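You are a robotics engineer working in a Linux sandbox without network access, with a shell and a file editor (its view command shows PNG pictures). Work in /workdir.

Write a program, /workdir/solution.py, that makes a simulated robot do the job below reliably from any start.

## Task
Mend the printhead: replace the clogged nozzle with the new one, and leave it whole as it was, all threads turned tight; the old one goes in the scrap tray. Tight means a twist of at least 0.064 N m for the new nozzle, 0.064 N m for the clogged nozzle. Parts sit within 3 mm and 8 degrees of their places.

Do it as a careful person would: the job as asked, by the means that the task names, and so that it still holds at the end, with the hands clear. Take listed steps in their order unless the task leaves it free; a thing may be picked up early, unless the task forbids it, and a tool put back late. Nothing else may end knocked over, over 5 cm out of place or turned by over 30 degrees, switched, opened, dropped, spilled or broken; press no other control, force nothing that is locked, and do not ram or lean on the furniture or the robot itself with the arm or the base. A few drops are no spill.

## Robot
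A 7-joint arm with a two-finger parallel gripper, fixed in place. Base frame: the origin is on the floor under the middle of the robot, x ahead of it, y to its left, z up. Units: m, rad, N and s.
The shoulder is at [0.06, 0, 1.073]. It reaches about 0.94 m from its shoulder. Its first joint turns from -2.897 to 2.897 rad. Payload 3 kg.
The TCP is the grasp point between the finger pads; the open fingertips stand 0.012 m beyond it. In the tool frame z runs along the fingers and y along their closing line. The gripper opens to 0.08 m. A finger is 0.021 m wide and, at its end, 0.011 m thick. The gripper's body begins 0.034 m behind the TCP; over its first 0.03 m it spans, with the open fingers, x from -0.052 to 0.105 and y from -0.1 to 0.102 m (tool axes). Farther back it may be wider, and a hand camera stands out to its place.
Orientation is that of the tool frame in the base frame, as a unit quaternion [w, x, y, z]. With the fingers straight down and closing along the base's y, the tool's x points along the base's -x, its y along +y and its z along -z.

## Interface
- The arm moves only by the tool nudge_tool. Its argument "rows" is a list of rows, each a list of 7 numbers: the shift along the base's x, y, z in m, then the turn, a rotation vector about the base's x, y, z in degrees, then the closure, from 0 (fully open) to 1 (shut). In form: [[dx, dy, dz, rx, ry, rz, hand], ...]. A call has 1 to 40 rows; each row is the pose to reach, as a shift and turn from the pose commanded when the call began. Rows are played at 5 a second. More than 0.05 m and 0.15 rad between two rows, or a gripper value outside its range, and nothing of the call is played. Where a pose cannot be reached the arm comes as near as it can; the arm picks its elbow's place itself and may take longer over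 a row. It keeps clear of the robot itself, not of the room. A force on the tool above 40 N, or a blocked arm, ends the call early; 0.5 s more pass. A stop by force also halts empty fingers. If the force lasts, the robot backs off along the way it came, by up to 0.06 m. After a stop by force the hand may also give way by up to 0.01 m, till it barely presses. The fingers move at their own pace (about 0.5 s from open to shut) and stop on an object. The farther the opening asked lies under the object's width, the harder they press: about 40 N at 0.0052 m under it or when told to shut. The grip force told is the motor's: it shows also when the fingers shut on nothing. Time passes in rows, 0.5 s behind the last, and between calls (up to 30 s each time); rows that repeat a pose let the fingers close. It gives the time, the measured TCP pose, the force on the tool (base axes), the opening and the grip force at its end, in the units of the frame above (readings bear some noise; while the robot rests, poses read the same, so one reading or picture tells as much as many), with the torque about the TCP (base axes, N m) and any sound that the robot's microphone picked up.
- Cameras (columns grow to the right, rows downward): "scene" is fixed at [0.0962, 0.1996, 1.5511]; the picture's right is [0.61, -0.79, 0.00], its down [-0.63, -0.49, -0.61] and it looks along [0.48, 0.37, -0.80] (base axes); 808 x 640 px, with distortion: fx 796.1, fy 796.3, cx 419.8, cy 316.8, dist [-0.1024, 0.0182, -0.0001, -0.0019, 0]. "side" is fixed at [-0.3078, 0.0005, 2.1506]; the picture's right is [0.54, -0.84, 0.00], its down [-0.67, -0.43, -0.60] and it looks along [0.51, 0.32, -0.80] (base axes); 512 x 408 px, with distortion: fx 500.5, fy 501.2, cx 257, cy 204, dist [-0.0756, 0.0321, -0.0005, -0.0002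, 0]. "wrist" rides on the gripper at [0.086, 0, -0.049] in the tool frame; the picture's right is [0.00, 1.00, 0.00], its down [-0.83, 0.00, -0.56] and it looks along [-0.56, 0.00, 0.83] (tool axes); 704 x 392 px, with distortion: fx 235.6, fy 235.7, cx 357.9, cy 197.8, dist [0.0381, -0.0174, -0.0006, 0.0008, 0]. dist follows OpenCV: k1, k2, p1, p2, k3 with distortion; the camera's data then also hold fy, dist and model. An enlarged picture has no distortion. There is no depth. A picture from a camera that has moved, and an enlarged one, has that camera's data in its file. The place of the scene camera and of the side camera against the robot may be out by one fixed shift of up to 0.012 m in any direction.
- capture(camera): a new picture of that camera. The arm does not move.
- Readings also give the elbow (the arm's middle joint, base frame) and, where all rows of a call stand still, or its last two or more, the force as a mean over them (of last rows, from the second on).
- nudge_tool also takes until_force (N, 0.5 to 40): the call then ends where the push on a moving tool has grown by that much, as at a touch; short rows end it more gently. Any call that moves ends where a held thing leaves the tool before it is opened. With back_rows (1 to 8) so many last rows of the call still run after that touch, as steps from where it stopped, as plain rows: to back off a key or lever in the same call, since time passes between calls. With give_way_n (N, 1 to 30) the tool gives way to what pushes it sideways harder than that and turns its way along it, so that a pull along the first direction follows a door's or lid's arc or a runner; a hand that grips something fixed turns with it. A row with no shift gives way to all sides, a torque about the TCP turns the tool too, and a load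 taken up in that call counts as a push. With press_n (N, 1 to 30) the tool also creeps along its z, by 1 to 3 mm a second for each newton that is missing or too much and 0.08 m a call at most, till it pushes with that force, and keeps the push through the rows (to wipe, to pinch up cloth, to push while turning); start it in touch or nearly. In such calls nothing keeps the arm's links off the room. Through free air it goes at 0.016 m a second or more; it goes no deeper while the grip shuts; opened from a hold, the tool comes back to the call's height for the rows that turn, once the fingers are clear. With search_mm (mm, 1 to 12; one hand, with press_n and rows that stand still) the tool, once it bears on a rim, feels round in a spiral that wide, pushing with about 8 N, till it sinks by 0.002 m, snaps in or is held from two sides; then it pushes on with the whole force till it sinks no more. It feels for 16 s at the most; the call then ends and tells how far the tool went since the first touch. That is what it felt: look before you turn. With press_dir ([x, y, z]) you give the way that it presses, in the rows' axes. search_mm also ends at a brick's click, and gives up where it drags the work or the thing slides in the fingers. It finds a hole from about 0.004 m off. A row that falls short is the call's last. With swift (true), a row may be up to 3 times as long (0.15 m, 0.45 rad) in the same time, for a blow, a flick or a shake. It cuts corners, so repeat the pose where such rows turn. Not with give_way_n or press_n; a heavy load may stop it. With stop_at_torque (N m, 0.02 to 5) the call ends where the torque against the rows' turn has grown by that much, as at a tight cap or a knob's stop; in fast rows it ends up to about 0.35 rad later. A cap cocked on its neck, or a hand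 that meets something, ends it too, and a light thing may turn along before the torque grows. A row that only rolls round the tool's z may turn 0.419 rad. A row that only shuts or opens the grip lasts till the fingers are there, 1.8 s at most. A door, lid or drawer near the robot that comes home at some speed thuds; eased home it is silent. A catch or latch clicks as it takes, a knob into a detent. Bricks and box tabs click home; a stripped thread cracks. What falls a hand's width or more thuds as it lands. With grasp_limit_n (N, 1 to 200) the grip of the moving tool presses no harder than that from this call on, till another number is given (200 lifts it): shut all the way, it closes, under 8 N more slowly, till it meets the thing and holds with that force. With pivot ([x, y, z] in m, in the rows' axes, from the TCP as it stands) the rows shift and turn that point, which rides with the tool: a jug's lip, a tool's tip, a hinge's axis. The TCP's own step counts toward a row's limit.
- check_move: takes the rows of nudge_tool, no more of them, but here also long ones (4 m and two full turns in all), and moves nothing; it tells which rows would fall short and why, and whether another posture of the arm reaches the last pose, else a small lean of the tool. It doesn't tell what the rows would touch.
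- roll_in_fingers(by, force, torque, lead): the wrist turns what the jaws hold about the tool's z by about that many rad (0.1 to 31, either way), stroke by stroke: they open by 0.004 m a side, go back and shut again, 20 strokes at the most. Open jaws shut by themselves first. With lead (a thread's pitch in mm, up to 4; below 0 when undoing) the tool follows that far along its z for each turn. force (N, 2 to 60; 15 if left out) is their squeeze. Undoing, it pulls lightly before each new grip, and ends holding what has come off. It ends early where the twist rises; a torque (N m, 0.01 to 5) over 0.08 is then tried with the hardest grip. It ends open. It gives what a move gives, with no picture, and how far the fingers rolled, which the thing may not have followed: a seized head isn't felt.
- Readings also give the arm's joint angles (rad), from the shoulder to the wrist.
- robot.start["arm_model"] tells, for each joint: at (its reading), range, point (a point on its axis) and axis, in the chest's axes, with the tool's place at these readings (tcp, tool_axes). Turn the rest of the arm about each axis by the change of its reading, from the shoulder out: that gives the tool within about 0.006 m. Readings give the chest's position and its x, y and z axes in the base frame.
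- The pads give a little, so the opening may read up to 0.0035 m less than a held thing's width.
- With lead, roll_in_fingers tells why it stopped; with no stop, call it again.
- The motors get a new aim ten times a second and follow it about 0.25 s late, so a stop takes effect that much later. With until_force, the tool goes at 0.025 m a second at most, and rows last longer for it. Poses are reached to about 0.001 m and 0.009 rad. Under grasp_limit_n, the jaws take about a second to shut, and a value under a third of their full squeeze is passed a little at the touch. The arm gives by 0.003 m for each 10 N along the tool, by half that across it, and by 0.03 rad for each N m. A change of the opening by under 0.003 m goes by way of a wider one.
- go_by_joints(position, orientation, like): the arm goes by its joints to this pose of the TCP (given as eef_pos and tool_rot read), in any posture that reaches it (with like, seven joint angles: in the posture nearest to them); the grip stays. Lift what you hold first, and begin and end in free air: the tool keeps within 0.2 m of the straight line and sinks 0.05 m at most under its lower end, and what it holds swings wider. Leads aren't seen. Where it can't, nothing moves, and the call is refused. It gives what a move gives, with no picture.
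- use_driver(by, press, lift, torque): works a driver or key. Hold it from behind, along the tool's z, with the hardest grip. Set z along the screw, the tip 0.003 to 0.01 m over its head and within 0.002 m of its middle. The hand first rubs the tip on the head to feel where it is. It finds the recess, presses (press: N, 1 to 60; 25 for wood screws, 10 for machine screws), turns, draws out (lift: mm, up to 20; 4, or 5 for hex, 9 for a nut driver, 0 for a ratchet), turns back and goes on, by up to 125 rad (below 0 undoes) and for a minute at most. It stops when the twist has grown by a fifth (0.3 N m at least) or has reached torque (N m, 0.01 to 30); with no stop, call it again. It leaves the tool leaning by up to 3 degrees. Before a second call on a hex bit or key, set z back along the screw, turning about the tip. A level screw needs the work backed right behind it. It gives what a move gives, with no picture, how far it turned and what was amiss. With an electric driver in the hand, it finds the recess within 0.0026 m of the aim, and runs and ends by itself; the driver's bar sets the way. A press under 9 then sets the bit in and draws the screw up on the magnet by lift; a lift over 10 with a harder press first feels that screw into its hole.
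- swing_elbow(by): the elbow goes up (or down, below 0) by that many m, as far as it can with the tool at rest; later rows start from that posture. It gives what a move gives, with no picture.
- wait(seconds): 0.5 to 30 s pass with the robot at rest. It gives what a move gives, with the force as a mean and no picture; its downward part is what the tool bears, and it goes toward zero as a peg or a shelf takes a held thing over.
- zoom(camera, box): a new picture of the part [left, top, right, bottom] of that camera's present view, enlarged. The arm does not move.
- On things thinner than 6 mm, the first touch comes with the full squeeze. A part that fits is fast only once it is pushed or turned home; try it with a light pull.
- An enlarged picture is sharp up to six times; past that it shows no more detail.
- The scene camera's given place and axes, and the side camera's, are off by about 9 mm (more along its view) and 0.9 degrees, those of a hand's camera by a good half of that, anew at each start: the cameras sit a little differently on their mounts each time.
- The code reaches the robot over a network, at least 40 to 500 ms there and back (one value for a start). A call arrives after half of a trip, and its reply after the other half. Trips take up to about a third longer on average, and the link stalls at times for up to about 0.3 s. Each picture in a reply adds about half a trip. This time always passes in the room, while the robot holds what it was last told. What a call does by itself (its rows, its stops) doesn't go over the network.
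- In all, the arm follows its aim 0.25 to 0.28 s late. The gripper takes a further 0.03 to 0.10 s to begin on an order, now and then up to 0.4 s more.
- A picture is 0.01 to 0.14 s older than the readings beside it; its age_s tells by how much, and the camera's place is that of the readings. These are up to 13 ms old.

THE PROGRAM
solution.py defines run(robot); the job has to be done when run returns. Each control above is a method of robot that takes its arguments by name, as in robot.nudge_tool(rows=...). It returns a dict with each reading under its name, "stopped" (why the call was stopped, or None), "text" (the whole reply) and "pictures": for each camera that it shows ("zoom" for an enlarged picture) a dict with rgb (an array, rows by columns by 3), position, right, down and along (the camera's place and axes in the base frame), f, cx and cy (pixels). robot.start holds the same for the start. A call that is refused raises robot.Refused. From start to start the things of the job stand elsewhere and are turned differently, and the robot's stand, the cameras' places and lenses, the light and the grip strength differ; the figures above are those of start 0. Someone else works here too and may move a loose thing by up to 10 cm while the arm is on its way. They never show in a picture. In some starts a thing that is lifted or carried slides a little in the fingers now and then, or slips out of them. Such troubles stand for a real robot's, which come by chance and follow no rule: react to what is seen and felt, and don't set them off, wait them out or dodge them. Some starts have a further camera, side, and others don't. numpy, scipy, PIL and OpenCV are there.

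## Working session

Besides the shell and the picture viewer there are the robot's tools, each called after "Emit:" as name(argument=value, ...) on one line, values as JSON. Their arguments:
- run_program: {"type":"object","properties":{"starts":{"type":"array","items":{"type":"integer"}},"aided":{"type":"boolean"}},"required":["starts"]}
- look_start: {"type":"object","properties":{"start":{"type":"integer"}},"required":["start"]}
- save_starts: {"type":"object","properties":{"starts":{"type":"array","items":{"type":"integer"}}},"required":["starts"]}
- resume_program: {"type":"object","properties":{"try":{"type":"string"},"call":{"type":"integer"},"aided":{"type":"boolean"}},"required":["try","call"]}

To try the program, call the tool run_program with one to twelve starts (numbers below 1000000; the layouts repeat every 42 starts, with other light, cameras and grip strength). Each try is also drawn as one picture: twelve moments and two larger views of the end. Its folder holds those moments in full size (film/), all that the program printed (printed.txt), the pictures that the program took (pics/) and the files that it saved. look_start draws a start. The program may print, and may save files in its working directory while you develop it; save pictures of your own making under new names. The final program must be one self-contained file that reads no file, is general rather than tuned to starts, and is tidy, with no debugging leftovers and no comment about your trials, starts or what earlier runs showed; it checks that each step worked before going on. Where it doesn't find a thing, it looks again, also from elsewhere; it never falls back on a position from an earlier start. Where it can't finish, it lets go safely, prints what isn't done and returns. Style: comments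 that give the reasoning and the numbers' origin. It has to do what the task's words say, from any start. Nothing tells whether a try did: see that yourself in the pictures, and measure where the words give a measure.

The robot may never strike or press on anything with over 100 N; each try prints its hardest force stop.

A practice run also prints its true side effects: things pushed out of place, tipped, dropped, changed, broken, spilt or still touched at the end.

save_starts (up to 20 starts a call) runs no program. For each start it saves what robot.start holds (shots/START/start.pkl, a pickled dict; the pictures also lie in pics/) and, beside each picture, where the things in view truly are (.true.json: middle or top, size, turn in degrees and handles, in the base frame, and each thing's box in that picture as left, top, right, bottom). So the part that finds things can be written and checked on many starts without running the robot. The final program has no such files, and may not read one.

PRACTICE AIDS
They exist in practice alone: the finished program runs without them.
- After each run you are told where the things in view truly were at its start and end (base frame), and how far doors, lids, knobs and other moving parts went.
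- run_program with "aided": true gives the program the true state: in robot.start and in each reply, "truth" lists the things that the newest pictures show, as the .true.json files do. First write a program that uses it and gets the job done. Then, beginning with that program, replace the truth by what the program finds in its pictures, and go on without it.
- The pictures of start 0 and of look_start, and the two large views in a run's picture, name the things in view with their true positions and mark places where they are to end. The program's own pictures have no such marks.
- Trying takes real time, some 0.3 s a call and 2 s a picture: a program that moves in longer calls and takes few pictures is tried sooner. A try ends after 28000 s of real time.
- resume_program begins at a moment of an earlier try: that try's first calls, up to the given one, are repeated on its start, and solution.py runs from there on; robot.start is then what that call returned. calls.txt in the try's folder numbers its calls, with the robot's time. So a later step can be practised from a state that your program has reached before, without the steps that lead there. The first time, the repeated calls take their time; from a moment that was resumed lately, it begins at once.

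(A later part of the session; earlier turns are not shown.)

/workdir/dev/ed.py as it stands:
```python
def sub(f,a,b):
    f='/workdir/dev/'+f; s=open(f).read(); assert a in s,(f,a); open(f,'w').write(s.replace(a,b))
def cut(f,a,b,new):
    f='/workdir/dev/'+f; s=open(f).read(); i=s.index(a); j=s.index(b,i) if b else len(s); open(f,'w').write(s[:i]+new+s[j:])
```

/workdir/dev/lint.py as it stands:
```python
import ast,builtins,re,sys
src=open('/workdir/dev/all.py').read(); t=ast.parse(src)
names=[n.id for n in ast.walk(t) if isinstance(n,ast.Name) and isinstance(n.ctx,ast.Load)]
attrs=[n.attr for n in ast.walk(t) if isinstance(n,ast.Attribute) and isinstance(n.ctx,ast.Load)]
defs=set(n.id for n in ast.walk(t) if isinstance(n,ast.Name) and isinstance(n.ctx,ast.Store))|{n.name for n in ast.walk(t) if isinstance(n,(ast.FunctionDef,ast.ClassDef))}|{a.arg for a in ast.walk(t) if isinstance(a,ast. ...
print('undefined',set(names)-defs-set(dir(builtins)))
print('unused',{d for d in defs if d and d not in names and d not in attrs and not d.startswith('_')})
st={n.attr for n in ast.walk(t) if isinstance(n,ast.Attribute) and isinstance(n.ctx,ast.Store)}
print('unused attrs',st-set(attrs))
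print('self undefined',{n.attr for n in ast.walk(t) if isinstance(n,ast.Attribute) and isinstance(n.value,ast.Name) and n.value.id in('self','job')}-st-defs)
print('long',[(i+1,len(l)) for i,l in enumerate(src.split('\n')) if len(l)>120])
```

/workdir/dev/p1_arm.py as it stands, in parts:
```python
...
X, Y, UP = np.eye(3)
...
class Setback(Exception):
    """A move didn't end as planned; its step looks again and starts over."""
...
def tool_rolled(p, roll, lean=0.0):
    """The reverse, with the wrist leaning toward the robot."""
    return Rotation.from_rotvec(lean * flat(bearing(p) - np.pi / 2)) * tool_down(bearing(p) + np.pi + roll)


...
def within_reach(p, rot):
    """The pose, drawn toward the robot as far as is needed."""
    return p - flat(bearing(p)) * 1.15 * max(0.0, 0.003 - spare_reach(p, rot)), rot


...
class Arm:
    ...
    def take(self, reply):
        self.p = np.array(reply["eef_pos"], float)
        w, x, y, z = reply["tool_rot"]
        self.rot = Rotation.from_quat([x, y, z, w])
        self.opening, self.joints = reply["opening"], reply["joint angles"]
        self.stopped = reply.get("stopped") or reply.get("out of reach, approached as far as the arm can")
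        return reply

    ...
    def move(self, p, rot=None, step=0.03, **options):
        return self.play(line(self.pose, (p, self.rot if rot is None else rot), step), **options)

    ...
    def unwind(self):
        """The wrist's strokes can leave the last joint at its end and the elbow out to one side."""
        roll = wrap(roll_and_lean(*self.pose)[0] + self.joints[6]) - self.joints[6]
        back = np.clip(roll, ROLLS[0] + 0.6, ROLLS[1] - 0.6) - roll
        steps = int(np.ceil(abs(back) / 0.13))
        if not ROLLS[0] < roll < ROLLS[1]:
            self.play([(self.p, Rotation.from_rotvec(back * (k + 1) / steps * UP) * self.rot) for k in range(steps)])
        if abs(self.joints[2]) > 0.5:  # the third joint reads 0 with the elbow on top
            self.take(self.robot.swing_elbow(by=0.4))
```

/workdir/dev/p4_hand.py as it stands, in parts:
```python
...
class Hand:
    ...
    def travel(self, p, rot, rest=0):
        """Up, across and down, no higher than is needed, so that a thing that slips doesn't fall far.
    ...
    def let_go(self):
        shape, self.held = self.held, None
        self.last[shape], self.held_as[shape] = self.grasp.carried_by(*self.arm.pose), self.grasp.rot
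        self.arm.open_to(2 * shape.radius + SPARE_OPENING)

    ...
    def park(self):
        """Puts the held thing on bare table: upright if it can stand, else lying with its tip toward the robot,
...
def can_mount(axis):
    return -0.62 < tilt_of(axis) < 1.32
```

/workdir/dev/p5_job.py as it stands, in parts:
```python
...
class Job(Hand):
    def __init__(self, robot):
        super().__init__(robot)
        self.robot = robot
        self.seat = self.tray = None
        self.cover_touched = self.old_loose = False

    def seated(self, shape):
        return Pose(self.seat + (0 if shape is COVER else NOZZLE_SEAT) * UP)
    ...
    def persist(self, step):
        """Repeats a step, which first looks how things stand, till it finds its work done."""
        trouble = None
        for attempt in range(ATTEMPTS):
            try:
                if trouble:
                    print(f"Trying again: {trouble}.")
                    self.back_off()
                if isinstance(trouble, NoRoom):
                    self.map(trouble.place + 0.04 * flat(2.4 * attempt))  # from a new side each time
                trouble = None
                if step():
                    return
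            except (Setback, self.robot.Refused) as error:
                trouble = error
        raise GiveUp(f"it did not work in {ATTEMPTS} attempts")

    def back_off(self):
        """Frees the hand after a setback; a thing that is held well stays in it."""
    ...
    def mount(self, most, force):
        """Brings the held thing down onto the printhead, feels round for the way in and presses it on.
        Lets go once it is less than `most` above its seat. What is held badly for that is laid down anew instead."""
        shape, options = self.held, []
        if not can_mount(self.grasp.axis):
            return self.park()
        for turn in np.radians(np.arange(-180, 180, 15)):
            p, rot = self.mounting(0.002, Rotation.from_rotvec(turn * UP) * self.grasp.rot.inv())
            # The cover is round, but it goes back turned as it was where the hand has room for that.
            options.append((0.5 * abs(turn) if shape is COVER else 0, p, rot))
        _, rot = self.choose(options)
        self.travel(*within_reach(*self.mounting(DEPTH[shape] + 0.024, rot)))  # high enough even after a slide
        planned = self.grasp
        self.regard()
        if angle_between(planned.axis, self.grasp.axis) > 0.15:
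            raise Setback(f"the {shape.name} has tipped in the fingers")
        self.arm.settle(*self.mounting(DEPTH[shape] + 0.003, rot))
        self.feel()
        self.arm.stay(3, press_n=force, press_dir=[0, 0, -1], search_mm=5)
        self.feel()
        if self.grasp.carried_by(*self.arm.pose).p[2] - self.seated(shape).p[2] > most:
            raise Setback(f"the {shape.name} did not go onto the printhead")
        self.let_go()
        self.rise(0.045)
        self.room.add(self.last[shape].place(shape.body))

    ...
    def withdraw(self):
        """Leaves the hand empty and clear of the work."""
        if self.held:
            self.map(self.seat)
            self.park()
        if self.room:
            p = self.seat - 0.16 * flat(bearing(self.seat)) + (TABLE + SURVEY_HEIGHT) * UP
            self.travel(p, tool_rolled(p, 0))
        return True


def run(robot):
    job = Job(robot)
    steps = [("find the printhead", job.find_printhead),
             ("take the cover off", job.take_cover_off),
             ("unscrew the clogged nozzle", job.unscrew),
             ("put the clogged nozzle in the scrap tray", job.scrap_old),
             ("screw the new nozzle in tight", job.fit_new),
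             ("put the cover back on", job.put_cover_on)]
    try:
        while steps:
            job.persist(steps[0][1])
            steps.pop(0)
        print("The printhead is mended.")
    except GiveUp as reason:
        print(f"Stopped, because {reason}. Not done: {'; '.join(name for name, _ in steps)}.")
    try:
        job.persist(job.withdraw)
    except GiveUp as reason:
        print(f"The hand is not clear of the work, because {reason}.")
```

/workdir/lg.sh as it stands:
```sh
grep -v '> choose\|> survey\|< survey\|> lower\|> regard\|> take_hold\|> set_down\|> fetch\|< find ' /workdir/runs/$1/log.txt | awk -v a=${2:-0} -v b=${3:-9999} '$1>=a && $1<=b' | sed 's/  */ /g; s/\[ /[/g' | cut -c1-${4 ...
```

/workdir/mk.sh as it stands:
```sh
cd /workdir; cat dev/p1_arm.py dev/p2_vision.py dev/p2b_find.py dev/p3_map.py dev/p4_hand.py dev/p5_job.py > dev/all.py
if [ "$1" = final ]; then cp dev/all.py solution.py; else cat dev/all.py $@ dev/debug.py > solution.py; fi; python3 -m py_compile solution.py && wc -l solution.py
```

```bash
cd /workdir && python3 - <<'E'
exec(open('dev/ed.py').read())
sub('p5_job.py','''        self.cover_touched = self.old_loose = False
''','''        self.cover_touched = self.old_loose = False
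        self.misses = 0  # how often the held thing has failed to go onto the printhead
''')
sub('p5_job.py','''            except (Setback, self.robot.Refused) as error:
                trouble = error
''','''            except (Setback, self.robot.Refused) as error:
                trouble = error
            except (ValueError, IndexError, cv2.error):  # pictures that show nothing useful leave the geometry empty
                trouble = Setback("the pictures could not be read")
''')
sub('p5_job.py','''        if not can_mount(self.grasp.axis):
            return self.park()
''','''        if not can_mount(self.grasp.axis) or self.misses > 1:
            self.park()
            self.misses = 0
            return
''')
sub('p5_job.py','''            raise Setback(f"the {shape.name} did not go onto the printhead")
        self.let_go()
''','''            self.misses += 1
            raise Setback(f"the {shape.name} did not go onto the printhead")
        self.misses = 0
        self.let_go()
''')
sub('p5_job.py','''            self.travel(p, tool_rolled(p, 0))
        return True
''','''            self.travel(p, tool_rolled(p, 0))
        return True

    def let_go_here(self):
        """The last resort: the held thing is lowered till it touches something, so that it doesn't fall."""
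        self.arm.move(np.append(self.arm.p[:2], self.room.table), step=0.005, until_force=2.5)
        self.let_go()
        self.arm.move(*within_reach(self.arm.p + 0.08 * UP, self.arm.rot), until_force=15)
''')
sub('p5_job.py','''        print(f"The hand is not clear of the work, because {reason}.")
''','''        print(f"The hand could not be withdrawn, because {reason}.")
        if job.held:
            job.let_go_here()
''')
sub('p1_arm.py','''            self.take(self.robot.swing_elbow(by=0.4))''','''            self.take(self.robot.swing_elbow(by=0.4))''')
E
sh mk.sh; python3 dev/lint.py
```

```text
1552 solution.py
undefined set()
unused {'run'}
unused attrs set()
self undefined set()
long [(788, 125), (802, 129), (1097, 122), (1110, 126)]
```

Emit:
run_program(starts=[4,7,8,9,11,12], aided=true)

```text
start 4: the program ran to its end; ended at 581 s after 225 calls; force stops 0; side effects: none; picture: runs/022_start4/film.png
truly, at the start (base frame, m): new nozzle middle [0.526, 0.475, 0.76], turned -116.0 degrees; heater cover middle [0.58, 0.556, 0.818], turned 0.0 degrees; clogged nozzle middle [0.58, 0.556, 0.821], turned 0.0 degrees; scrap tray top [0.364, 0.499, 0.744], turned 166.0 degrees; index finger tip middle [0.141, 0.548, 0.85], turned to 0.0 degrees (shut 0.0, open 95.0); ring finger tip middle [0.214, 0.548, 0.852], turned to 0.0 degrees (shut 0.0, open 95.0); thumb tip middle [0.175, 0.548, 0.82], turned to 0.0 degrees (shut 0.0, open 95.0); index finger link middle [0.133, 0.548, 0.814], turned to 0.0 degrees (shut 0.0, open 95.0); ring finger link middle [0.218, 0.548, 0.814], turned to 0.0 degrees (shut 0.0, open 95.0); little finger link middle [0.083, 0.53, 0.795], turned to 85.0 degrees (shut 0.0, open 95.0); printed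 index finger middle [0.129, 0.548, 0.78], turned 0.0 degrees; printed thumb middle [0.175, 0.548, 0.78], turned 0.0 degrees; little finger tip middle [0.084, 0.511, 0.782], turned to 85.0 degrees (shut 0.0, open 95.0); printed little finger middle [0.083, 0.547, 0.78], turned 0.0 degrees; printed ring finger middle [0.221, 0.548, 0.78], turned 0.0 degrees; long finger link middle [0.267, 0.524, 0.795], turned to 85.0 degrees (shut 0.0, open 95.0)
truly, at the end (base frame, m): new nozzle middle [0.58, 0.556, 0.821], turned -102.0 degrees; heater cover middle [0.58, 0.556, 0.818], turned -7.0 degrees; clogged nozzle middle [0.367, 0.504, 0.752], turned 138.0 degrees; scrap tray top [0.363, 0.499, 0.744], turned 166.0 degrees; scrap tray middle [0.363, 0.499, 0.751], turned 166.0 degrees; long finger link middle [0.267, 0.524, 0.795], turned to 85.0 degrees (shut 0.0, open 95.0); nozzle block middle [0.468, 0.603, 0.753], turned -16.0 degrees; ring finger tip middle [0.214, 0.548, 0.852], turned to 0.0 degrees (shut 0.0, open 95.0); long finger tip middle [0.269, 0.499, 0.777], turned to 85.0 degrees (shut 0.0, open 95.0); printed long finger middle [0.267, 0.547, 0.78], turned 0.0 degrees; ring finger link middle [0.218, 0.548, 0.814], turned to 0.0 degrees (shut 0.0, open 95.0); printed ring finger middle [0.221, 0.548, 0.78], turned 0.0 degrees; thumb tip middle [0.175, 0.548, 0.82], turned to 0.0 degrees (shut 0.0, open 95.0); index finger tip middle [0.141, 0.548, 0.85], turned to 0.0 degrees (shut 0.0, open 95.0); printed thumb middle [0.175, 0.548, 0.78], turned 0.0 degrees; index finger link middle [0.133, 0.548, 0.814], turned to 0.0 degrees (shut 0.0, open 95.0)
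truly, parts that move: index finger tip turns from 0 (shut) to 95 (open) degrees: 0 at the start, 0 to 0 on the way, 0 at the end; ring finger tip turns from 0 (shut) to 95 (open) degrees: 0 at the start, 0 to 0 on the way, 0 at the end; thumb tip turns from 0 (shut) to 95 (open) degrees: 0 at the start, 0 to 0 on the way, 0 at the end; index finger link turns from 0 (shut) to 95 (open) degrees: 0 at the start, 0 to 0 on the way, 0 at the end; ring finger link turns from 0 (shut) to 95 (open) degrees: 0 at the start, 0 to 0 on the way, 0 at the end; little finger link turns from 0 (shut) to 95 (open) degrees: 85 at the start, 85 to 85 on the way, 85 at the end; little finger tip turns from 0 (shut) to 95 (open) degrees: 85 at the start, 85 to 85 on the way, 85 at the end; long finger link turns from 0 (shut) to 95 (open) degrees: 85 at the start, 85 to 85 on the way, 85 at the end
Trying again: the cover is not in the fingers.
Trying again: the cover is no longer where it was seen.
The printhead is mended.

start 7: the program ran to its end; ended at 490 s after 194 calls; force stops 0; side effects: none; picture: runs/022_start7/film.png
truly, at the start (base frame, m): new nozzle middle [0.432, 0.487, 0.76], turned 177.0 degrees; heater cover middle [0.53, 0.456, 0.818], turned 0.0 degrees; scrap tray top [0.514, 0.371, 0.744], turned -173.0 degrees
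truly, at the end (base frame, m): new nozzle middle [0.53, 0.456, 0.821], turned -139.0 degrees; heater cover middle [0.53, 0.456, 0.818], turned 0.0 degrees; clogged nozzle middle [0.513, 0.366, 0.752], turned 157.0 degrees; scrap tray top [0.514, 0.37, 0.744], turned -173.0 degrees; nozzle block middle [0.387, 0.384, 0.753], turned 12.0 degrees; scrap tray middle [0.514, 0.37, 0.751], turned -173.0 degrees; long finger link middle [0.217, 0.424, 0.795], turned to 85.0 degrees (shut 0.0, open 95.0); ring finger tip middle [0.164, 0.448, 0.852], turned to 0.0 degrees (shut 0.0, open 95.0); long finger tip middle [0.219, 0.399, 0.777], turned to 85.0 degrees (shut 0.0, open 95.0); printed long finger middle [0.217, 0.447, 0.78], turned 0.0 degrees; ring finger link middle [0.169, 0.448, 0.814], turned to 0.0 degrees (shut 0.0, open 95.0); printed ring finger middle [0.171, 0.448, 0.78], turned 0.0 degrees; thumb tip middle [0.125, 0.448, 0.82], turned to 0.0 degrees (shut 0.0, open 95.0); printed thumb middle [0.125, 0.448, 0.78], turned 0.0 degrees; leaflet middle [0.555, 0.663, 0.873], turned -11.0 degrees; finger holder middle [0.125, 0.456, 0.758], turned 0.0 degrees
truly, parts that move: ring finger tip turns from 0 (shut) to 95 (open) degrees: 0 at the start, 0 to 0 on the way, 0 at the end; long finger link turns from 0 (shut) to 95 (open) degrees: 85 at the start, 85 to 85 on the way, 85 at the end; long finger tip turns from 0 (shut) to 95 (open) degrees: 85 at the start, 85 to 85 on the way, 85 at the end; ring finger link turns from 0 (shut) to 95 (open) degrees: 0 at the start, 0 to 0 on the way, 0 at the end; thumb tip turns from 0 (shut) to 95 (open) degrees: 0 at the start, 0 to 0 on the way, 0 at the end; index finger tip turns from 0 (shut) to 95 (open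) degrees: 0 at the start, 0 to 0 on the way, 0 at the end; index finger link turns from 0 (shut) to 95 (open) degrees: 0 at the start, 0 to 0 on the way, 0 at the end
The printhead is mended.

start 8: the program ran to its end; ended at 457 s after 182 calls; force stops 0; side effects: none; picture: runs/022_start8/film.png
truly, at the start (base frame, m): new nozzle middle [0.317, 0.508, 0.76], turned 74.0 degrees; heater cover middle [0.43, 0.506, 0.818], turned 0.0 degrees; scrap tray top [0.433, 0.607, 0.744], turned 44.0 degrees; nozzle block middle [0.418, 0.414, 0.753], turned 7.0 degrees; long finger link middle [0.117, 0.474, 0.795], turned to 85.0 degrees (shut 0.0, open 95.0); ring finger tip middle [0.064, 0.498, 0.852], turned to 0.0 degrees (shut 0.0, open 95.0); long finger tip middle [0.119, 0.449, 0.777], turned to 85.0 degrees (shut 0.0, open 95.0); printed long finger middle [0.117, 0.497, 0.78], turned 0.0 degrees; ring finger link middle [0.068, 0.498, 0.814], turned to 0.0 degrees (shut 0.0, open 95.0)
truly, at the end (base frame, m): new nozzle middle [0.43, 0.506, 0.821], turned 92.0 degrees; heater cover middle [0.43, 0.506, 0.818], turned 0.0 degrees; clogged nozzle middle [0.433, 0.614, 0.752], turned -152.0 degrees; scrap tray top [0.433, 0.607, 0.744], turned 44.0 degrees; nozzle block middle [0.418, 0.414, 0.753], turned 7.0 degrees; long finger link middle [0.117, 0.474, 0.795], turned to 85.0 degrees (shut 0.0, open 95.0); long finger tip middle [0.119, 0.449, 0.777], turned to 85.0 degrees (shut 0.0, open 95.0); ring finger tip middle [0.064, 0.498, 0.852], turned to 0.0 degrees (shut 0.0, open 95.0); printed long finger middle [0.117, 0.497, 0.78], turned 0.0 degrees; ring finger link middle [0.068, 0.498, 0.814], turned to 0.0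 degrees (shut 0.0, open 95.0); printed ring finger middle [0.071, 0.498, 0.78], turned 0.0 degrees; scrap tray middle [0.433, 0.607, 0.751], turned 44.0 degrees; thumb tip middle [0.025, 0.498, 0.82], turned to 0.0 degrees (shut 0.0, open 95.0); index finger tip middle [-0.009, 0.498, 0.85], turned to 0.0 degrees (shut 0.0, open 95.0); printed thumb middle [0.025, 0.498, 0.78], turned 0.0 degrees; index finger link middle [-0.017, 0.498, 0.814], turned to 0.0 degrees (shut 0.0, open 95.0)
truly, parts that move: long finger link turns from 0 (shut) to 95 (open) degrees: 85 at the start, 85 to 85 on the way, 85 at the end; ring finger tip turns from 0 (shut) to 95 (open) degrees: 0 at the start, 0 to 0 on the way, 0 at the end; long finger tip turns from 0 (shut) to 95 (open) degrees: 85 at the start, 85 to 85 on the way, 85 at the end; ring finger link turns from 0 (shut) to 95 (open) degrees: 0 at the start, 0 to 0 on the way, 0 at the end; thumb tip turns from 0 (shut) to 95 (open) degrees: 0 at the start, 0 to 0 on the way, 0 at the end; index finger tip turns from 0 (shut) to 95 (open) degrees: 0 at the start, 0 to 0 on the way, 0 at the end; index finger link turns from 0 (shut) to 95 (open) degrees: 0 at the start, 0 to 0 on the way, 0 at the end
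The printhead is mended.

start 9: the program ran to its end; ended at 532 s after 200 calls; force stops 0; side effects: none; picture: runs/022_start9/film.png
truly, at the start (base frame, m): new nozzle middle [0.534, 0.415, 0.76], turned 15.0 degrees; heater cover middle [0.53, 0.506, 0.818], turned 0.0 degrees; clogged nozzle middle [0.53, 0.506, 0.821], turned 0.0 degrees; scrap tray top [0.357, 0.608, 0.744], turned -173.0 degrees; ring finger tip middle [0.164, 0.498, 0.852], turned to 0.0 degrees (shut 0.0, open 95.0); index finger tip middle [0.091, 0.498, 0.85], turned to 0.0 degrees (shut 0.0, open 95.0); thumb tip middle [0.125, 0.498, 0.82], turned to 0.0 degrees (shut 0.0, open 95.0); ring finger link middle [0.169, 0.498, 0.814], turned to 0.0 degrees (shut 0.0, open 95.0); index finger link middle [0.083, 0.498, 0.814], turned to 0.0 degrees (shut 0.0, open 95.0); long finger link middle [0.217, 0.474, 0.795], turned to 85.0 degrees (shut 0.0, open 95.0); little finger link middle [0.033, 0.48, 0.795], turned to 85.0 degrees (shut 0.0, open 95.0); printed thumb middle [0.125, 0.498, 0.78], turned 0.0 degrees; printed ring finger middle [0.171, 0.498, 0.78], turned 0.0 degrees; printed index finger middle [0.079, 0.498, 0.78], turned 0.0 degrees; little finger tip middle [0.035, 0.461, 0.782], turned to 85.0 degrees (shut 0.0, open 95.0); long finger tip middle [0.219, 0.449, 0.777], turned to 85.0 degrees (shut 0.0, open 95.0)
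truly, at the end (base frame, m): new nozzle middle [0.53, 0.506, 0.821], turned -14.0 degrees; heater cover middle [0.53, 0.506, 0.818], turned -1.0 degrees; clogged nozzle middle [0.357, 0.613, 0.752], turned -174.0 degrees; scrap tray top [0.357, 0.608, 0.744], turned -173.0 degrees; nozzle block middle [0.398, 0.466, 0.753], turned -23.0 degrees; long finger link middle [0.217, 0.474, 0.795], turned to 85.0 degrees (shut 0.0, open 95.0); ring finger tip middle [0.164, 0.498, 0.852], turned to 0.0 degrees (shut 0.0, open 95.0); long finger tip middle [0.219, 0.449, 0.777], turned to 85.0 degrees (shut 0.0, open 95.0); printed long finger middle [0.217, 0.497, 0.78], turned 0.0 degrees; ring finger link middle [0.169, 0.498, 0.814], turned to 0.0 degrees (shut 0.0, open 95.0); printed ring finger middle [0.171, 0.498, 0.78], turned 0.0 degrees; scrap tray middle [0.357, 0.608, 0.751], turned -173.0 degrees; thumb tip middle [0.125, 0.498, 0.82], turned to 0.0 degrees (shut 0.0, open 95.0); index finger tip middle [0.091, 0.498, 0.85], turned to 0.0 degrees (shut 0.0, open 95.0); printed thumb middle [0.125, 0.498, 0.78], turned 0.0 degrees; index finger link middle [0.083, 0.498, 0.814], turned to 0.0 degrees (shut 0.0, open 95.0)
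truly, parts that move: ring finger tip turns from 0 (shut) to 95 (open) degrees: 0 at the start, 0 to 0 on the way, 0 at the end; index finger tip turns from 0 (shut) to 95 (open) degrees: 0 at the start, 0 to 0 on the way, 0 at the end; thumb tip turns from 0 (shut) to 95 (open) degrees: 0 at the start, 0 to 0 on the way, 0 at the end; ring finger link turns from 0 (shut) to 95 (open) degrees: 0 at the start, 0 to 0 on the way, 0 at the end; index finger link turns from 0 (shut) to 95 (open) degrees: 0 at the start, 0 to 0 on the way, 0 at the end; long finger link turns from 0 (shut) to 95 (open) degrees: 85 at the start, 85 to 85 on the way, 85 at the end; little finger link turns from 0 (shut) to 95 (open) degrees: 85 at the start, 85 to 85 on the way, 85 at the end; little finger tip turns from 0 (shut) to 95 (open) degrees: 85 at the start, 85 to 85 on the way, 85 at the end
The printhead is mended.

start 11: the program ran to its end; ended at 612 s after 218 calls; force stops 0; side effects: none; picture: runs/022_start11/film.png
truly, at the start (base frame, m): new nozzle middle [0.369, 0.504, 0.76], turned 64.0 degrees; heater cover middle [0.58, 0.506, 0.818], turned 0.0 degrees; clogged nozzle middle [0.58, 0.506, 0.821], turned 0.0 degrees; scrap tray top [0.528, 0.586, 0.744], turned 1.0 degrees; ring finger tip middle [0.214, 0.498, 0.852], turned to 0.0 degrees (shut 0.0, open 95.0); index finger tip middle [0.141, 0.498, 0.85], turned to 0.0 degrees (shut 0.0, open 95.0); ring finger link middle [0.219, 0.498, 0.814], turned to 0.0 degrees (shut 0.0, open 95.0); long finger link middle [0.267, 0.474, 0.795], turned to 85.0 degrees (shut 0.0, open 95.0); thumb tip middle [0.175, 0.498, 0.82], turned to 0.0 degrees (shut 0.0, open 95.0); long finger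 tip middle [0.269, 0.449, 0.777], turned to 85.0 degrees (shut 0.0, open 95.0); printed long finger middle [0.267, 0.497, 0.78], turned 0.0 degrees; printed ring finger middle [0.221, 0.498, 0.78], turned 0.0 degrees; index finger link middle [0.133, 0.498, 0.814], turned to 0.0 degrees (shut 0.0, open 95.0); printed thumb middle [0.175, 0.498, 0.78], turned 0.0 degrees; printed index finger middle [0.129, 0.498, 0.78], turned 0.0 degrees; finger holder middle [0.175, 0.506, 0.758], turned 0.0 degrees
truly, at the end (base frame, m): new nozzle middle [0.58, 0.506, 0.821], turned -57.0 degrees; heater cover middle [0.58, 0.506, 0.818], turned 13.0 degrees; clogged nozzle middle [0.528, 0.588, 0.752], turned 75.0 degrees; scrap tray top [0.528, 0.586, 0.744], turned 1.0 degrees; nozzle block middle [0.456, 0.479, 0.753], turned -35.0 degrees; long finger link middle [0.267, 0.474, 0.795], turned to 85.0 degrees (shut 0.0, open 95.0); ring finger tip middle [0.214, 0.498, 0.852], turned to 0.0 degrees (shut 0.0, open 95.0); long finger tip middle [0.269, 0.449, 0.777], turned to 85.0 degrees (shut 0.0, open 95.0); printed long finger middle [0.267, 0.497, 0.78], turned 0.0 degrees; ring finger link middle [0.219, 0.498, 0.814], turned to 0.0 degrees (shut 0.0, open 95.0); scrap tray middle [0.528, 0.586, 0.751], turned 1.0 degrees; printed ring finger middle [0.221, 0.498, 0.78], turned 0.0 degrees; thumb tip middle [0.175, 0.498, 0.82], turned to 0.0 degrees (shut 0.0, open 95.0); index finger tip middle [0.141, 0.498, 0.85], turned to 0.0 degrees (shut 0.0, open 95.0); printed thumb middle [0.175, 0.498, 0.78], turned 0.0 degrees; index finger link middle [0.133, 0.498, 0.814], turned to 0.0 degrees (shut 0.0, open 95.0)
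truly, parts that move: ring finger tip turns from 0 (shut) to 95 (open) degrees: 0 at the start, 0 to 0 on the way, 0 at the end; index finger tip turns from 0 (shut) to 95 (open) degrees: 0 at the start, 0 to 0 on the way, 0 at the end; ring finger link turns from 0 (shut) to 95 (open) degrees: 0 at the start, 0 to 0 on the way, 0 at the end; long finger link turns from 0 (shut) to 95 (open) degrees: 85 at the start, 85 to 85 on the way, 85 at the end; thumb tip turns from 0 (shut) to 95 (open) degrees: 0 at the start, 0 to 0 on the way, 0 at the end; long finger tip turns from 0 (shut) to 95 (open) degrees: 85 at the start, 85 to 85 on the way, 85 at the end; index finger link turns from 0 (shut) to 95 (open) degrees: 0 at the start, 0 to 0 on the way, 0 at the end
Trying again: the hand has no room there.
Trying again: the cover is not in the fingers.
The printhead is mended.

start 12: the program ran to its end; ended at 494 s after 184 calls; force stops 0; side effects: none; picture: runs/022_start12/film.png
truly, at the start (base frame, m): new nozzle middle [0.322, 0.418, 0.76], turned -76.0 degrees; heater cover middle [0.43, 0.556, 0.818], turned 0.0 degrees; clogged nozzle middle [0.43, 0.556, 0.821], turned 0.0 degrees; scrap tray top [0.348, 0.653, 0.744], turned 56.0 degrees; nozzle block middle [0.407, 0.463, 0.753], turned 19.0 degrees
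truly, at the end (base frame, m): new nozzle middle [0.43, 0.556, 0.821], turned 15.0 degrees; heater cover middle [0.43, 0.556, 0.818], turned 0.0 degrees; clogged nozzle middle [0.346, 0.656, 0.752], turned 25.0 degrees; scrap tray top [0.348, 0.653, 0.744], turned 56.0 degrees; nozzle block middle [0.407, 0.463, 0.753], turned 19.0 degrees; long finger link middle [0.117, 0.524, 0.795], turned to 85.0 degrees (shut 0.0, open 95.0); long finger tip middle [0.119, 0.499, 0.777], turned to 85.0 degrees (shut 0.0, open 95.0); ring finger tip middle [0.064, 0.548, 0.852], turned to 0.0 degrees (shut 0.0, open 95.0); printed long finger middle [0.117, 0.547, 0.78], turned 0.0 degrees; ring finger link middle [0.069, 0.548, 0.814], turned to 0.0 degrees (shut 0.0, open 95.0); scrap tray middle [0.348, 0.653, 0.751], turned 56.0 degrees; printed ring finger middle [0.071, 0.548, 0.78], turned 0.0 degrees; thumb tip middle [0.025, 0.548, 0.82], turned to 0.0 degrees (shut 0.0, open 95.0); index finger tip middle [-0.009, 0.548, 0.85], turned to 0.0 degrees (shut 0.0, open 95.0); printed thumb middle [0.025, 0.548, 0.78], turned 0.0 degrees; index finger link middle [-0.017, 0.548, 0.814], turned to 0.0 degrees (shut 0.0, open 95.0)
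truly, parts that move: long finger link turns from 0 (shut) to 95 (open) degrees: 85 at the start, 85 to 85 on the way, 85 at the end; long finger tip turns from 0 (shut) to 95 (open) degrees: 85 at the start, 85 to 85 on the way, 85 at the end; ring finger tip turns from 0 (shut) to 95 (open) degrees: 0 at the start, 0 to 0 on the way, 0 at the end; ring finger link turns from 0 (shut) to 95 (open) degrees: 0 at the start, 0 to 0 on the way, 0 at the end; thumb tip turns from 0 (shut) to 95 (open) degrees: 0 at the start, 0 to 0 on the way, 0 at the end; index finger tip turns from 0 (shut) to 95 (open) degrees: 0 at the start, 0 to 0 on the way, 0 at the end; index finger link turns from 0 (shut) to 95 (open) degrees: 0 at the start, 0 to 0 on the way, 0 at the end
The printhead is mended.
```

```bash
cd /workdir && grep -n "!\|~ heater" runs/022_start4/log.txt | cut -c1-170; echo; grep -n "!\|~ heater" runs/022_start11/log.txt | cut -c1-170; echo; for r in 4 7 8 9 11 12; do grep "grasp" runs/022_start$r/log.txt | grep -v nudge | sed 's/  */ /g; s/\[ /[/g' | awk '{print}' | cut -d'w' -f1 | uniq -f3 | tr '\n' ';' | sed 's/ax\[[^]]*\]//g; s/grasp//g'; echo; done
```

```text
17: 33    62    ~ heater cover [0.58, 0.556, 0.818] -> [0.58, 0.557, 0.871] tilt 0
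24: 36    67    ~ heater cover [0.58, 0.557, 0.871] -> [0.673, 0.46, 0.76] tilt 0
26: 36    67   ! park Setback('the cover is not in the fingers')
27: 36    67  ! take_cover_off Setback('the cover is not in the fingers')
159:173   483    ~ heater cover [0.673, 0.46, 0.76] -> [0.712, 0.5, 0.76] tilt 0
161:177   486   ! pick Setback('the cover is no longer where it was seen')
162:177   486  ! put_cover_on Setback('the cover is no longer where it was seen')
187:209   548   ~ heater cover [0.712, 0.501, 0.76] -> [0.712, 0.501, 0.81] tilt 0
193:212   551    ~ heater cover [0.712, 0.501, 0.81] -> [0.582, 0.555, 0.885] tilt 0
196:214   552    ~ heater cover [0.582, 0.556, 0.885] -> [0.581, 0.556, 0.865] tilt 1
197:217   563    ~ heater cover [0.579, 0.557, 0.865] -> [0.58, 0.556, 0.818] tilt 0

10: 21    42    ! choose NoRoom('the hand has no room there')
11: 21    42   ! reach_over NoRoom('the hand has no room there')
12: 21    42  ! take_cover_off NoRoom('the hand has no room there')
30: 49    95    ~ heater cover [0.58, 0.506, 0.818] -> [0.581, 0.506, 0.871] tilt 0
37: 52   100    ~ heater cover [0.581, 0.506, 0.87] -> [0.69, 0.423, 0.76] tilt 0
39: 52   100   ! park Setback('the cover is not in the fingers')
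40: 52   100  ! take_cover_off Setback('the cover is not in the fingers')
182:202   580   ~ heater cover [0.69, 0.424, 0.76] -> [0.689, 0.423, 0.809] tilt 0
188:205   584    ~ heater cover [0.689, 0.423, 0.809] -> [0.58, 0.509, 0.884] tilt 0
191:207   585    ~ heater cover [0.58, 0.509, 0.884] -> [0.58, 0.507, 0.865] tilt 0
192:210   594    ~ heater cover [0.58, 0.504, 0.864] -> [0.58, 0.506, 0.818] tilt 0

 32 58  P([-0. 0. 0.5] ) tilt 0.0 ; 67 198  P([-0. -0. 7.9] ) tilt 0.1 ; 71 203  P([-0. 0. 7.9] ) tilt 0.1 ; 74 214  P([-4. 0. 14.8] ) tilt 0.1 ;124 306  P([0. 0. 5.1] ) tilt 0.1 ;208 546  P([0.5 0. 0.1] ) tilt 10.2 ;
 31 55  P([0.2 0. 0.6] ) tilt 0.2 ; 52 163  P([-0. 0. 7.9] ) tilt -0.4 ;124 294  P([-0.1 -0. 5.3] ) tilt -0.1 ;129 298  P([-0.1 0. 5.3] ) tilt -0.1 ;177 467  P([0.1 0. -0.2] ) tilt 0.0 ;
 31 53  P([-0.1 0. 0.1] ) tilt -0.1 ; 52 160  P([-0.1 -0. 7.9] ) tilt 0.4 ; 56 165  P([-0.1 0. 7.9] ) tilt 0.4 ;107 256  P([-0.2 -0. 5. ] ) tilt -0.1 ;165 433  P([0.1 -0. 0.3] ) tilt 0.2 ;
 32 60  P([0.1 -0. 0.4] ) tilt 0.1 ; 52 171  P([0.1 -0. 8. ] ) tilt -0.7 ; 56 177  P([0.1 0. 8. ] ) tilt -0.7 ; 59 186  P([0.1 -0. 8. ] ) tilt -0.7 ;109 284  P([-0.6 0. 5.3] ) tilt -0.3 ;183 504  P([0.2 0. 0.6] ) tilt -0.1 ;188 509  P([0.2 -0. 0.6] ) tilt -0.1 ;
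 48 92  P([0.3 -0. 0.2] ) tilt 0.5 ; 81 246  P([0. -0. 7.9] ) tilt -0.2 ; 85 252  P([0. 0. 7.9] ) tilt -0.2 ;144 378  P([0.1 0. 4.8] ) tilt 0.0 ;201 578  P([-0.2 0. 0.6] ) tilt 0.0 ;
 32 56  P([0.1 0. 0.2] ) tilt 0.3 ; 53 190  P([0. 0. 7.9] ) tilt -0.3 ;110 289  P([0.3 0. 4.6] ) tilt 0.0 ;167 469  P([-0.2 -0. 0.6] ) tilt -0.0 ;
```

```bash
cd /workdir && sh lg.sh 022_start4 21 75 210; echo; sh lg.sh 022_start11 21 62 210; grep -n "" runs/022_start4/calls.txt | sed -n 33,38p | cut -c1-250
```

```text
 21 40 fit cover 6 P([579.9 556. 818.4] ax[0. 0. 1.]) 0.87
 21 40 < find_printhead True
 21 40 > take_cover_off
 21 40 > reach_over cover 0.0000
 22 40 < choose ([579.9 556. 818.4], z[0. 0. -1.]x[-0.68 -0.73 0. ])
 28 54 . nudge {'until_force': 3.5} -> [0.5789, 0.5561, 0.8179] F [0.5, 0.3, -0.2] op 0.052 | 
 31 57 > lift_off cover P([579.9 556. 818.4] ax[0. 0. 1.])
 32 58 . nudge {'grasp_limit_n': 20} -> [0.5799, 0.5559, 0.8189] F [-0.9, 0.4, 0.1] op 0.0327 | 
 32 58 grasp P([-0. 0. 0.5] ax[0.001 -0.002 -1. ]) tilt 0.0 world P([579.9 555.9 818.4] ax[0. 0. 1.]) ([0.58, 0.556, 0.818], 'tilt', 0, 'yaw', 0.0)
 33 62 ~ heater cover [0.58, 0.556, 0.818] -> [0.58, 0.557, 0.871] tilt 0
 33 62 . nudge {} -> [0.5802, 0.5566, 0.872] F [0.4, 0.3, -1.2] op 0.0327 pop | 
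 34 62 grasp P([-0. 0. 0.5] ax[0.001 -0.002 -1. ]) tilt 0.0 world P([580.2 556.6 871.5] ax[0. 0. 1.]) ([0.58, 0.557, 0.871], 'tilt', 0, 'yaw', 0.0)
 34 62 > park
 35 62 < choose ([672.8 459.9 760.5], z[-0. 0. -1.]x[-1. 0. 0.])
 36 67 ~ heater cover [0.58, 0.557, 0.871] -> [0.673, 0.46, 0.76] tilt 0
 36 67 . nudge {} -> [0.6733, 0.4585, 0.8445] F [-0.6, 0.1, 0.5] op 0.0 thud | stopped in row 15: the held thing left the tool; the command 
 36 67 ! park Setback('the cover is not in the fingers')
 36 67 ! take_cover_off Setback('the cover is not in the fingers')
 38 71 . nudge {'until_force': 15} -> [0.6729, 0.4588, 0.8827] F [0.3, 0.7, -0.7] op 0.0338 | 
 38 71 > take_cover_off
 38 71 > locate cover
 38 71 > find cover
 48 82 > inspect cover [673.3 459.1 760.1]
 54 100 fit cover 3 P([673.4 460. 760. ] ax[-0.003 0. 1. ]) 0.87
 54 100 fit cover 3 P([673.3 460. 758.5] ax[-0.009 -0.001 -1. ]) 0.79
 54 100 fit cover 3 P([672.4 460.9 761.4] ax[0.627 -0.616 0.478]) 0.23
 54 100 < inspect P([673.4 460. 760. ] ax[0. 0. 1.])
 54 100 truth ([0.673, 0.46, 0.76], 'tilt', 0, 'yaw', -58.0)
 54 100 < locate P([673.4 460. 760. ] ax[0. 0. 1.])
 54 100 truth ([0.673, 0.46, 0.76], 'tilt', 0, 'yaw', -58.0)
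 54 100 < take_cover_off True
 54 100 > unscrew
 54 100 > reach_over clogged nozzle 0.0080
 55 100 < choose ([579.9 556. 834.4], z[0. 0. -1.]x[-0.68 -0.73 0. ])
 61 112 . nudge {'until_force': 3.5} -> [0.5797, 0.5553, 0.8329] F [0.1, -0.4, 1.2] op 0.033 | 
 65 179 . roll_ {'by': -18.84955592153876, 'force': 25, 'lead': -1.0} -> [0.58, 0.556, 0.8365] F [0.7, 0.6, 0.0] op 0.0246 -16.057 6 | [0.44, 1.068, 0.606, 1.171, -0.616, 1.07, -3.22]
 66 196 ~ clogged nozzle [0.58, 0.556, 0.823] -> [0.58, 0.556, 0.828] tilt 1
 66 196 . roll_ {'by': -18.84955592153876, 'force': 25, 'lead': -1.0} -> [0.5798, 0.5564, 0.8416] F [0.2, -0.3, -0.2] op 0.0143 -3.316 2 | it has come off its thread and is still held [0.419, 1.073, 0.644, 1.16
 66 196 > lift_off clogged nozzle P([579.8 556.4 833.6] ax[0. 0. 1.])
 67 198 . nudge {'grasp_limit_n': 25} -> [0.5798, 0.5564, 0.8415] F [-0.2, 0.2, -0.2] op 0.0143 | 
 67 198 grasp P([-0. -0. 7.9] ax[0.001 0.011 -1. ]) tilt 0.1 world P([579.9 556.4 833.6] ax[0. 0. 1.]) ([0.58, 0.556, 0.828], 'tilt', 1, 'yaw', 30.0)
 68 200 ~ clogged nozzle [0.58, 0.556, 0.828] -> [0.58, 0.557, 0.852] tilt 1
 70 203 . swing {'by': 0.4} -> [0.5797, 0.5573, 0.8652] F [0.7, 0.5, 0.1] op 0.0143 | row 1 [0.562, 0.977, 0.412, 1.161, -0.398, 1.086, -2.578]
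 71 203 grasp P([-0. 0. 7.9] ax[0.001 0.011 -1. ]) tilt 0.1 world P([579.7 557.2 857.3] ax[0.001 0.004 1. ]) ([0.579, 0.557, 0.85], 'tilt', 1, 'yaw', -21.0)
 71 203 < unscrew True
 71 203 > scrap_old
 72 203 < choose ([358.9 495.2 775. ], z[-0.34 -0.37 -0.87]x[-0.59 -0.63 0.5 ])
 73 214 ~ clogged nozzle [0.58, 0.557, 0.85] -> [0.352, 0.487, 0.814] tilt 29
 74 214 grasp P([-4. 0. 14.8] ax[0.001 0.011 -1. ]) tilt 0.1 world P([356. 490.9 816.8] ax[0.332 0.376 0.865]) ([0.352, 0.487, 0.814], 'tilt', 29, 'yaw', 178.0)

 21 42 fit cover 6 P([580.1 505.6 818. ] ax[0. 0. 1.]) 0.87
 21 42 < find_printhead True
 21 42 > take_cover_off
 21 42 > reach_over cover 0.0000
 21 42 ! choose NoRoom('the hand has no room there')
 21 42 ! reach_over NoRoom('the hand has no room there')
 21 42 ! take_cover_off NoRoom('the hand has no room there')
 23 51 . nudge {'until_force': 15} -> [0.5802, 0.5055, 0.9101] F [0.4, -0.5, -0.9] op 0.0798 | 
 32 62 > take_cover_off
 32 62 > locate cover
 37 76 fit cover 2 P([580.3 505.6 817.9] ax[-0.007 0. 1. ]) 0.87
 37 76 < locate P([580.3 505.6 817.9] ax[-0.007 0. 1. ])
 37 76 truth ([0.58, 0.506, 0.818], 'tilt', 0, 'yaw', 0.0)
 37 76 > reach_over cover -0.0000
 38 76 < choose ([580.1 505.6 817.9], z[0. 0. -1.]x[-0.87 -0.49 0. ])
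 44 86 . nudge {'until_force': 3.5} -> [0.5806, 0.5046, 0.8179] F [0.0, -0.1, -0.5] op 0.052 | 
 47 90 > lift_off cover P([580.3 505.6 817.9] ax[-0.007 0. 1. ])
 48 92 . nudge {'grasp_limit_n': 20} -> [0.5805, 0.506, 0.8181] F [0.2, -0.2, -0.3] op 0.0333 | 
 48 92 grasp P([0.3 -0. 0.2] ax[0.009 0.002 -1. ]) tilt 0.5 world P([580.2 505.8 817.9] ax[-0.007 0. 1. ]) ([0.58, 0.506, 0.818], 'tilt', 0, 'yaw', 0.0)
 49 95 ~ heater cover [0.58, 0.506, 0.818] -> [0.581, 0.506, 0.871] tilt 0
 49 95 . nudge {} -> [0.5813, 0.5062, 0.8704] F [0.2, 0.5, -0.3] op 0.0333 pop | 
 50 95 grasp P([0.3 -0. 0.2] ax[0.009 0.002 -1. ]) tilt 0.5 world P([581. 506. 870.2] ax[-0.007 0. 1. ]) ([0.581, 0.506, 0.871], 'tilt', 0, 'yaw', 0.0)
 50 95 > park
 51 95 < choose ([700.4 418.7 759.8], z[-0.01 -0. -1. ]x[-0.94 -0.34 0.01])
 52 100 ~ heater cover [0.581, 0.506, 0.87] -> [0.69, 0.423, 0.76] tilt 0
 52 100 . nudge {} -> [0.6999, 0.4169, 0.8489] F [0.0, 0.5, 0.1] op 0.0 thud | stopped in row 13: the held thing left the tool; the command 
 52 100 ! park Setback('the cover is not in the fingers')
 52 100 ! take_cover_off Setback('the cover is not in the fingers')
 54 104 . nudge {'until_force': 15} -> [0.6992, 0.4166, 0.8889] F [-0.5, -0.1, -0.7] op 0.0339 | 
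 54 104 > take_cover_off
 54 104 > locate cover
 54 104 > find cover
33:33 62.1 s nudge_tool
34:34 62.3 s zoom
35:35 63.2 s check_move
36:36 66.9 s nudge_tool
37:37 68.2 s nudge_tool
38:38 70.6 s nudge_tool
```

View /workdir/runs/022_start4/film.png

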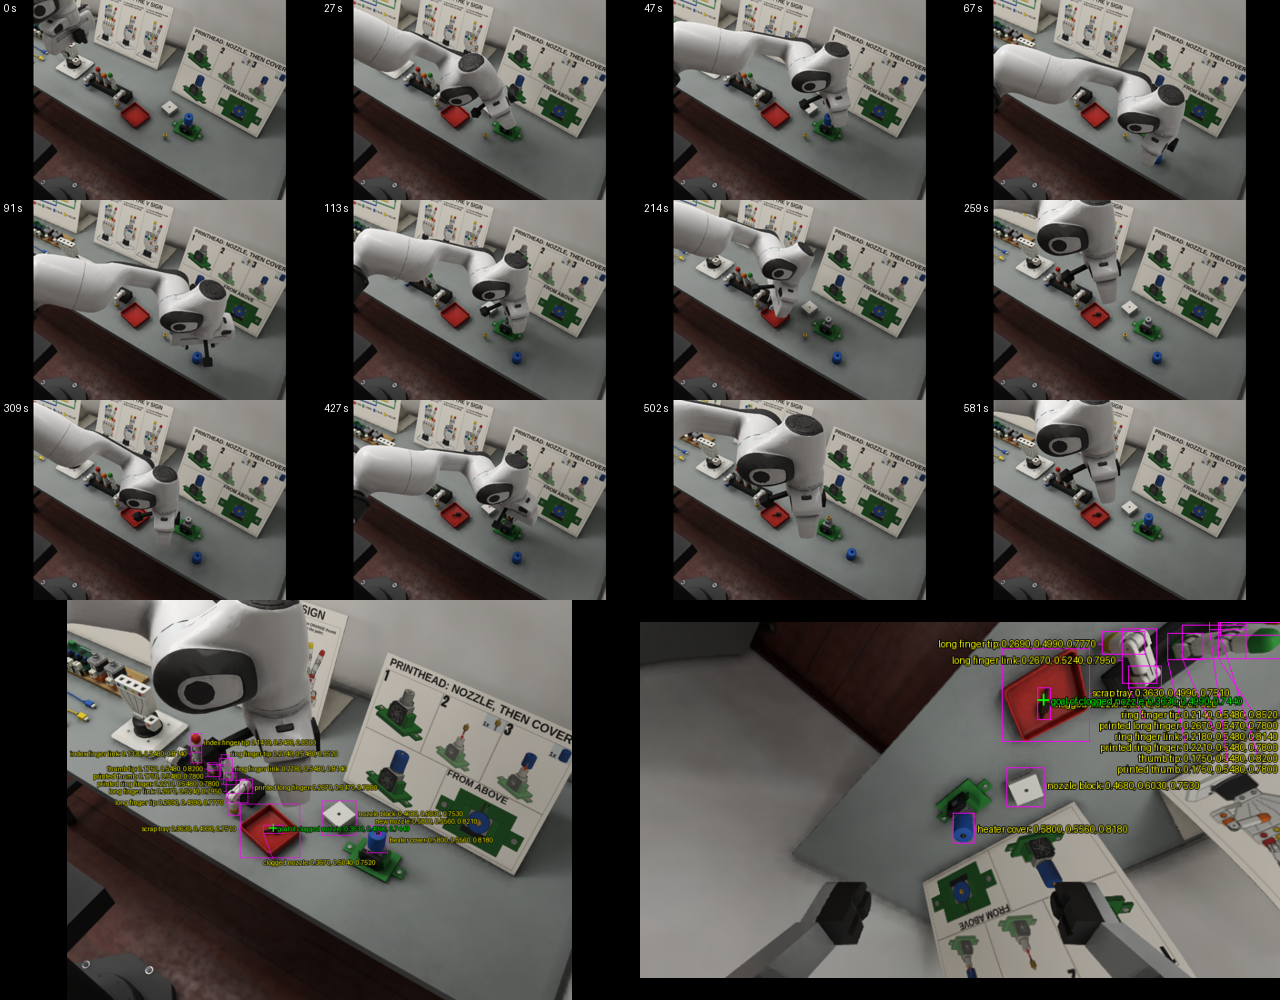

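```bash
cd /workdir && ls runs/022_start11 | tr '\n' ' '; cat dev/mv.py; python3 dev/mv.py 022_start11 map009 map021 map032
```

```text
calls.txt film film.png fit021.pkl fit037.pkl fit070.pkl fit108.pkl fit125.pkl fit131.pkl fit138.pkl fit160.pkl fit190.pkl fit197.pkl fit217.pkl log.txt map009.npz map021.npz map032.npz map064.npz map102.npz map119.npz map184.npz pics printed.txt room021.npy solution.py import numpy as np, cv2, sys, glob
def show(pts,seat,w=600,scale=1000):
    im=np.zeros((w,w,3),np.uint8); o=np.argsort(pts[:,2]); pts=pts[o]
    h=np.clip((pts[:,2]-0.74)/0.3,0,1)**0.5; c=cv2.applyColorMap(np.uint8(h*255)[None],cv2.COLORMAP_JET)[0]
    for q,k in zip(pts,c): cv2.circle(im,(int(w/2-(q[1]-seat[1])*scale),int(w/2-(q[0]-seat[0])*scale)),1,[int(x) for x in k],-1)
    cv2.circle(im,(w//2,w//2),17,(255,255,255),1); return im
run=sys.argv[1]; seat=np.load(sorted(glob.glob(f'/workdir/runs/{run}/map*.npz'))[-1])['middle']; ims=[]
for n in sys.argv[2:]:
    d=np.load(f'/workdir/runs/{run}/{n}'+('.npz' if n.startswith('map') else '.npy')); im=show(d['points'] if n.startswith('map') else d,seat)
    cv2.putText(im,n,(5,20),0,0.6,(255,255,255),1); ims.append(im)
ims+=[ims[0]*0]*(len(ims)%2 if len(ims)>1 else 0)
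cv2.imwrite('/workdir/c.png',np.vstack([np.hstack(ims[i:i+2]) for i in range(0,len(ims),2)]))
```

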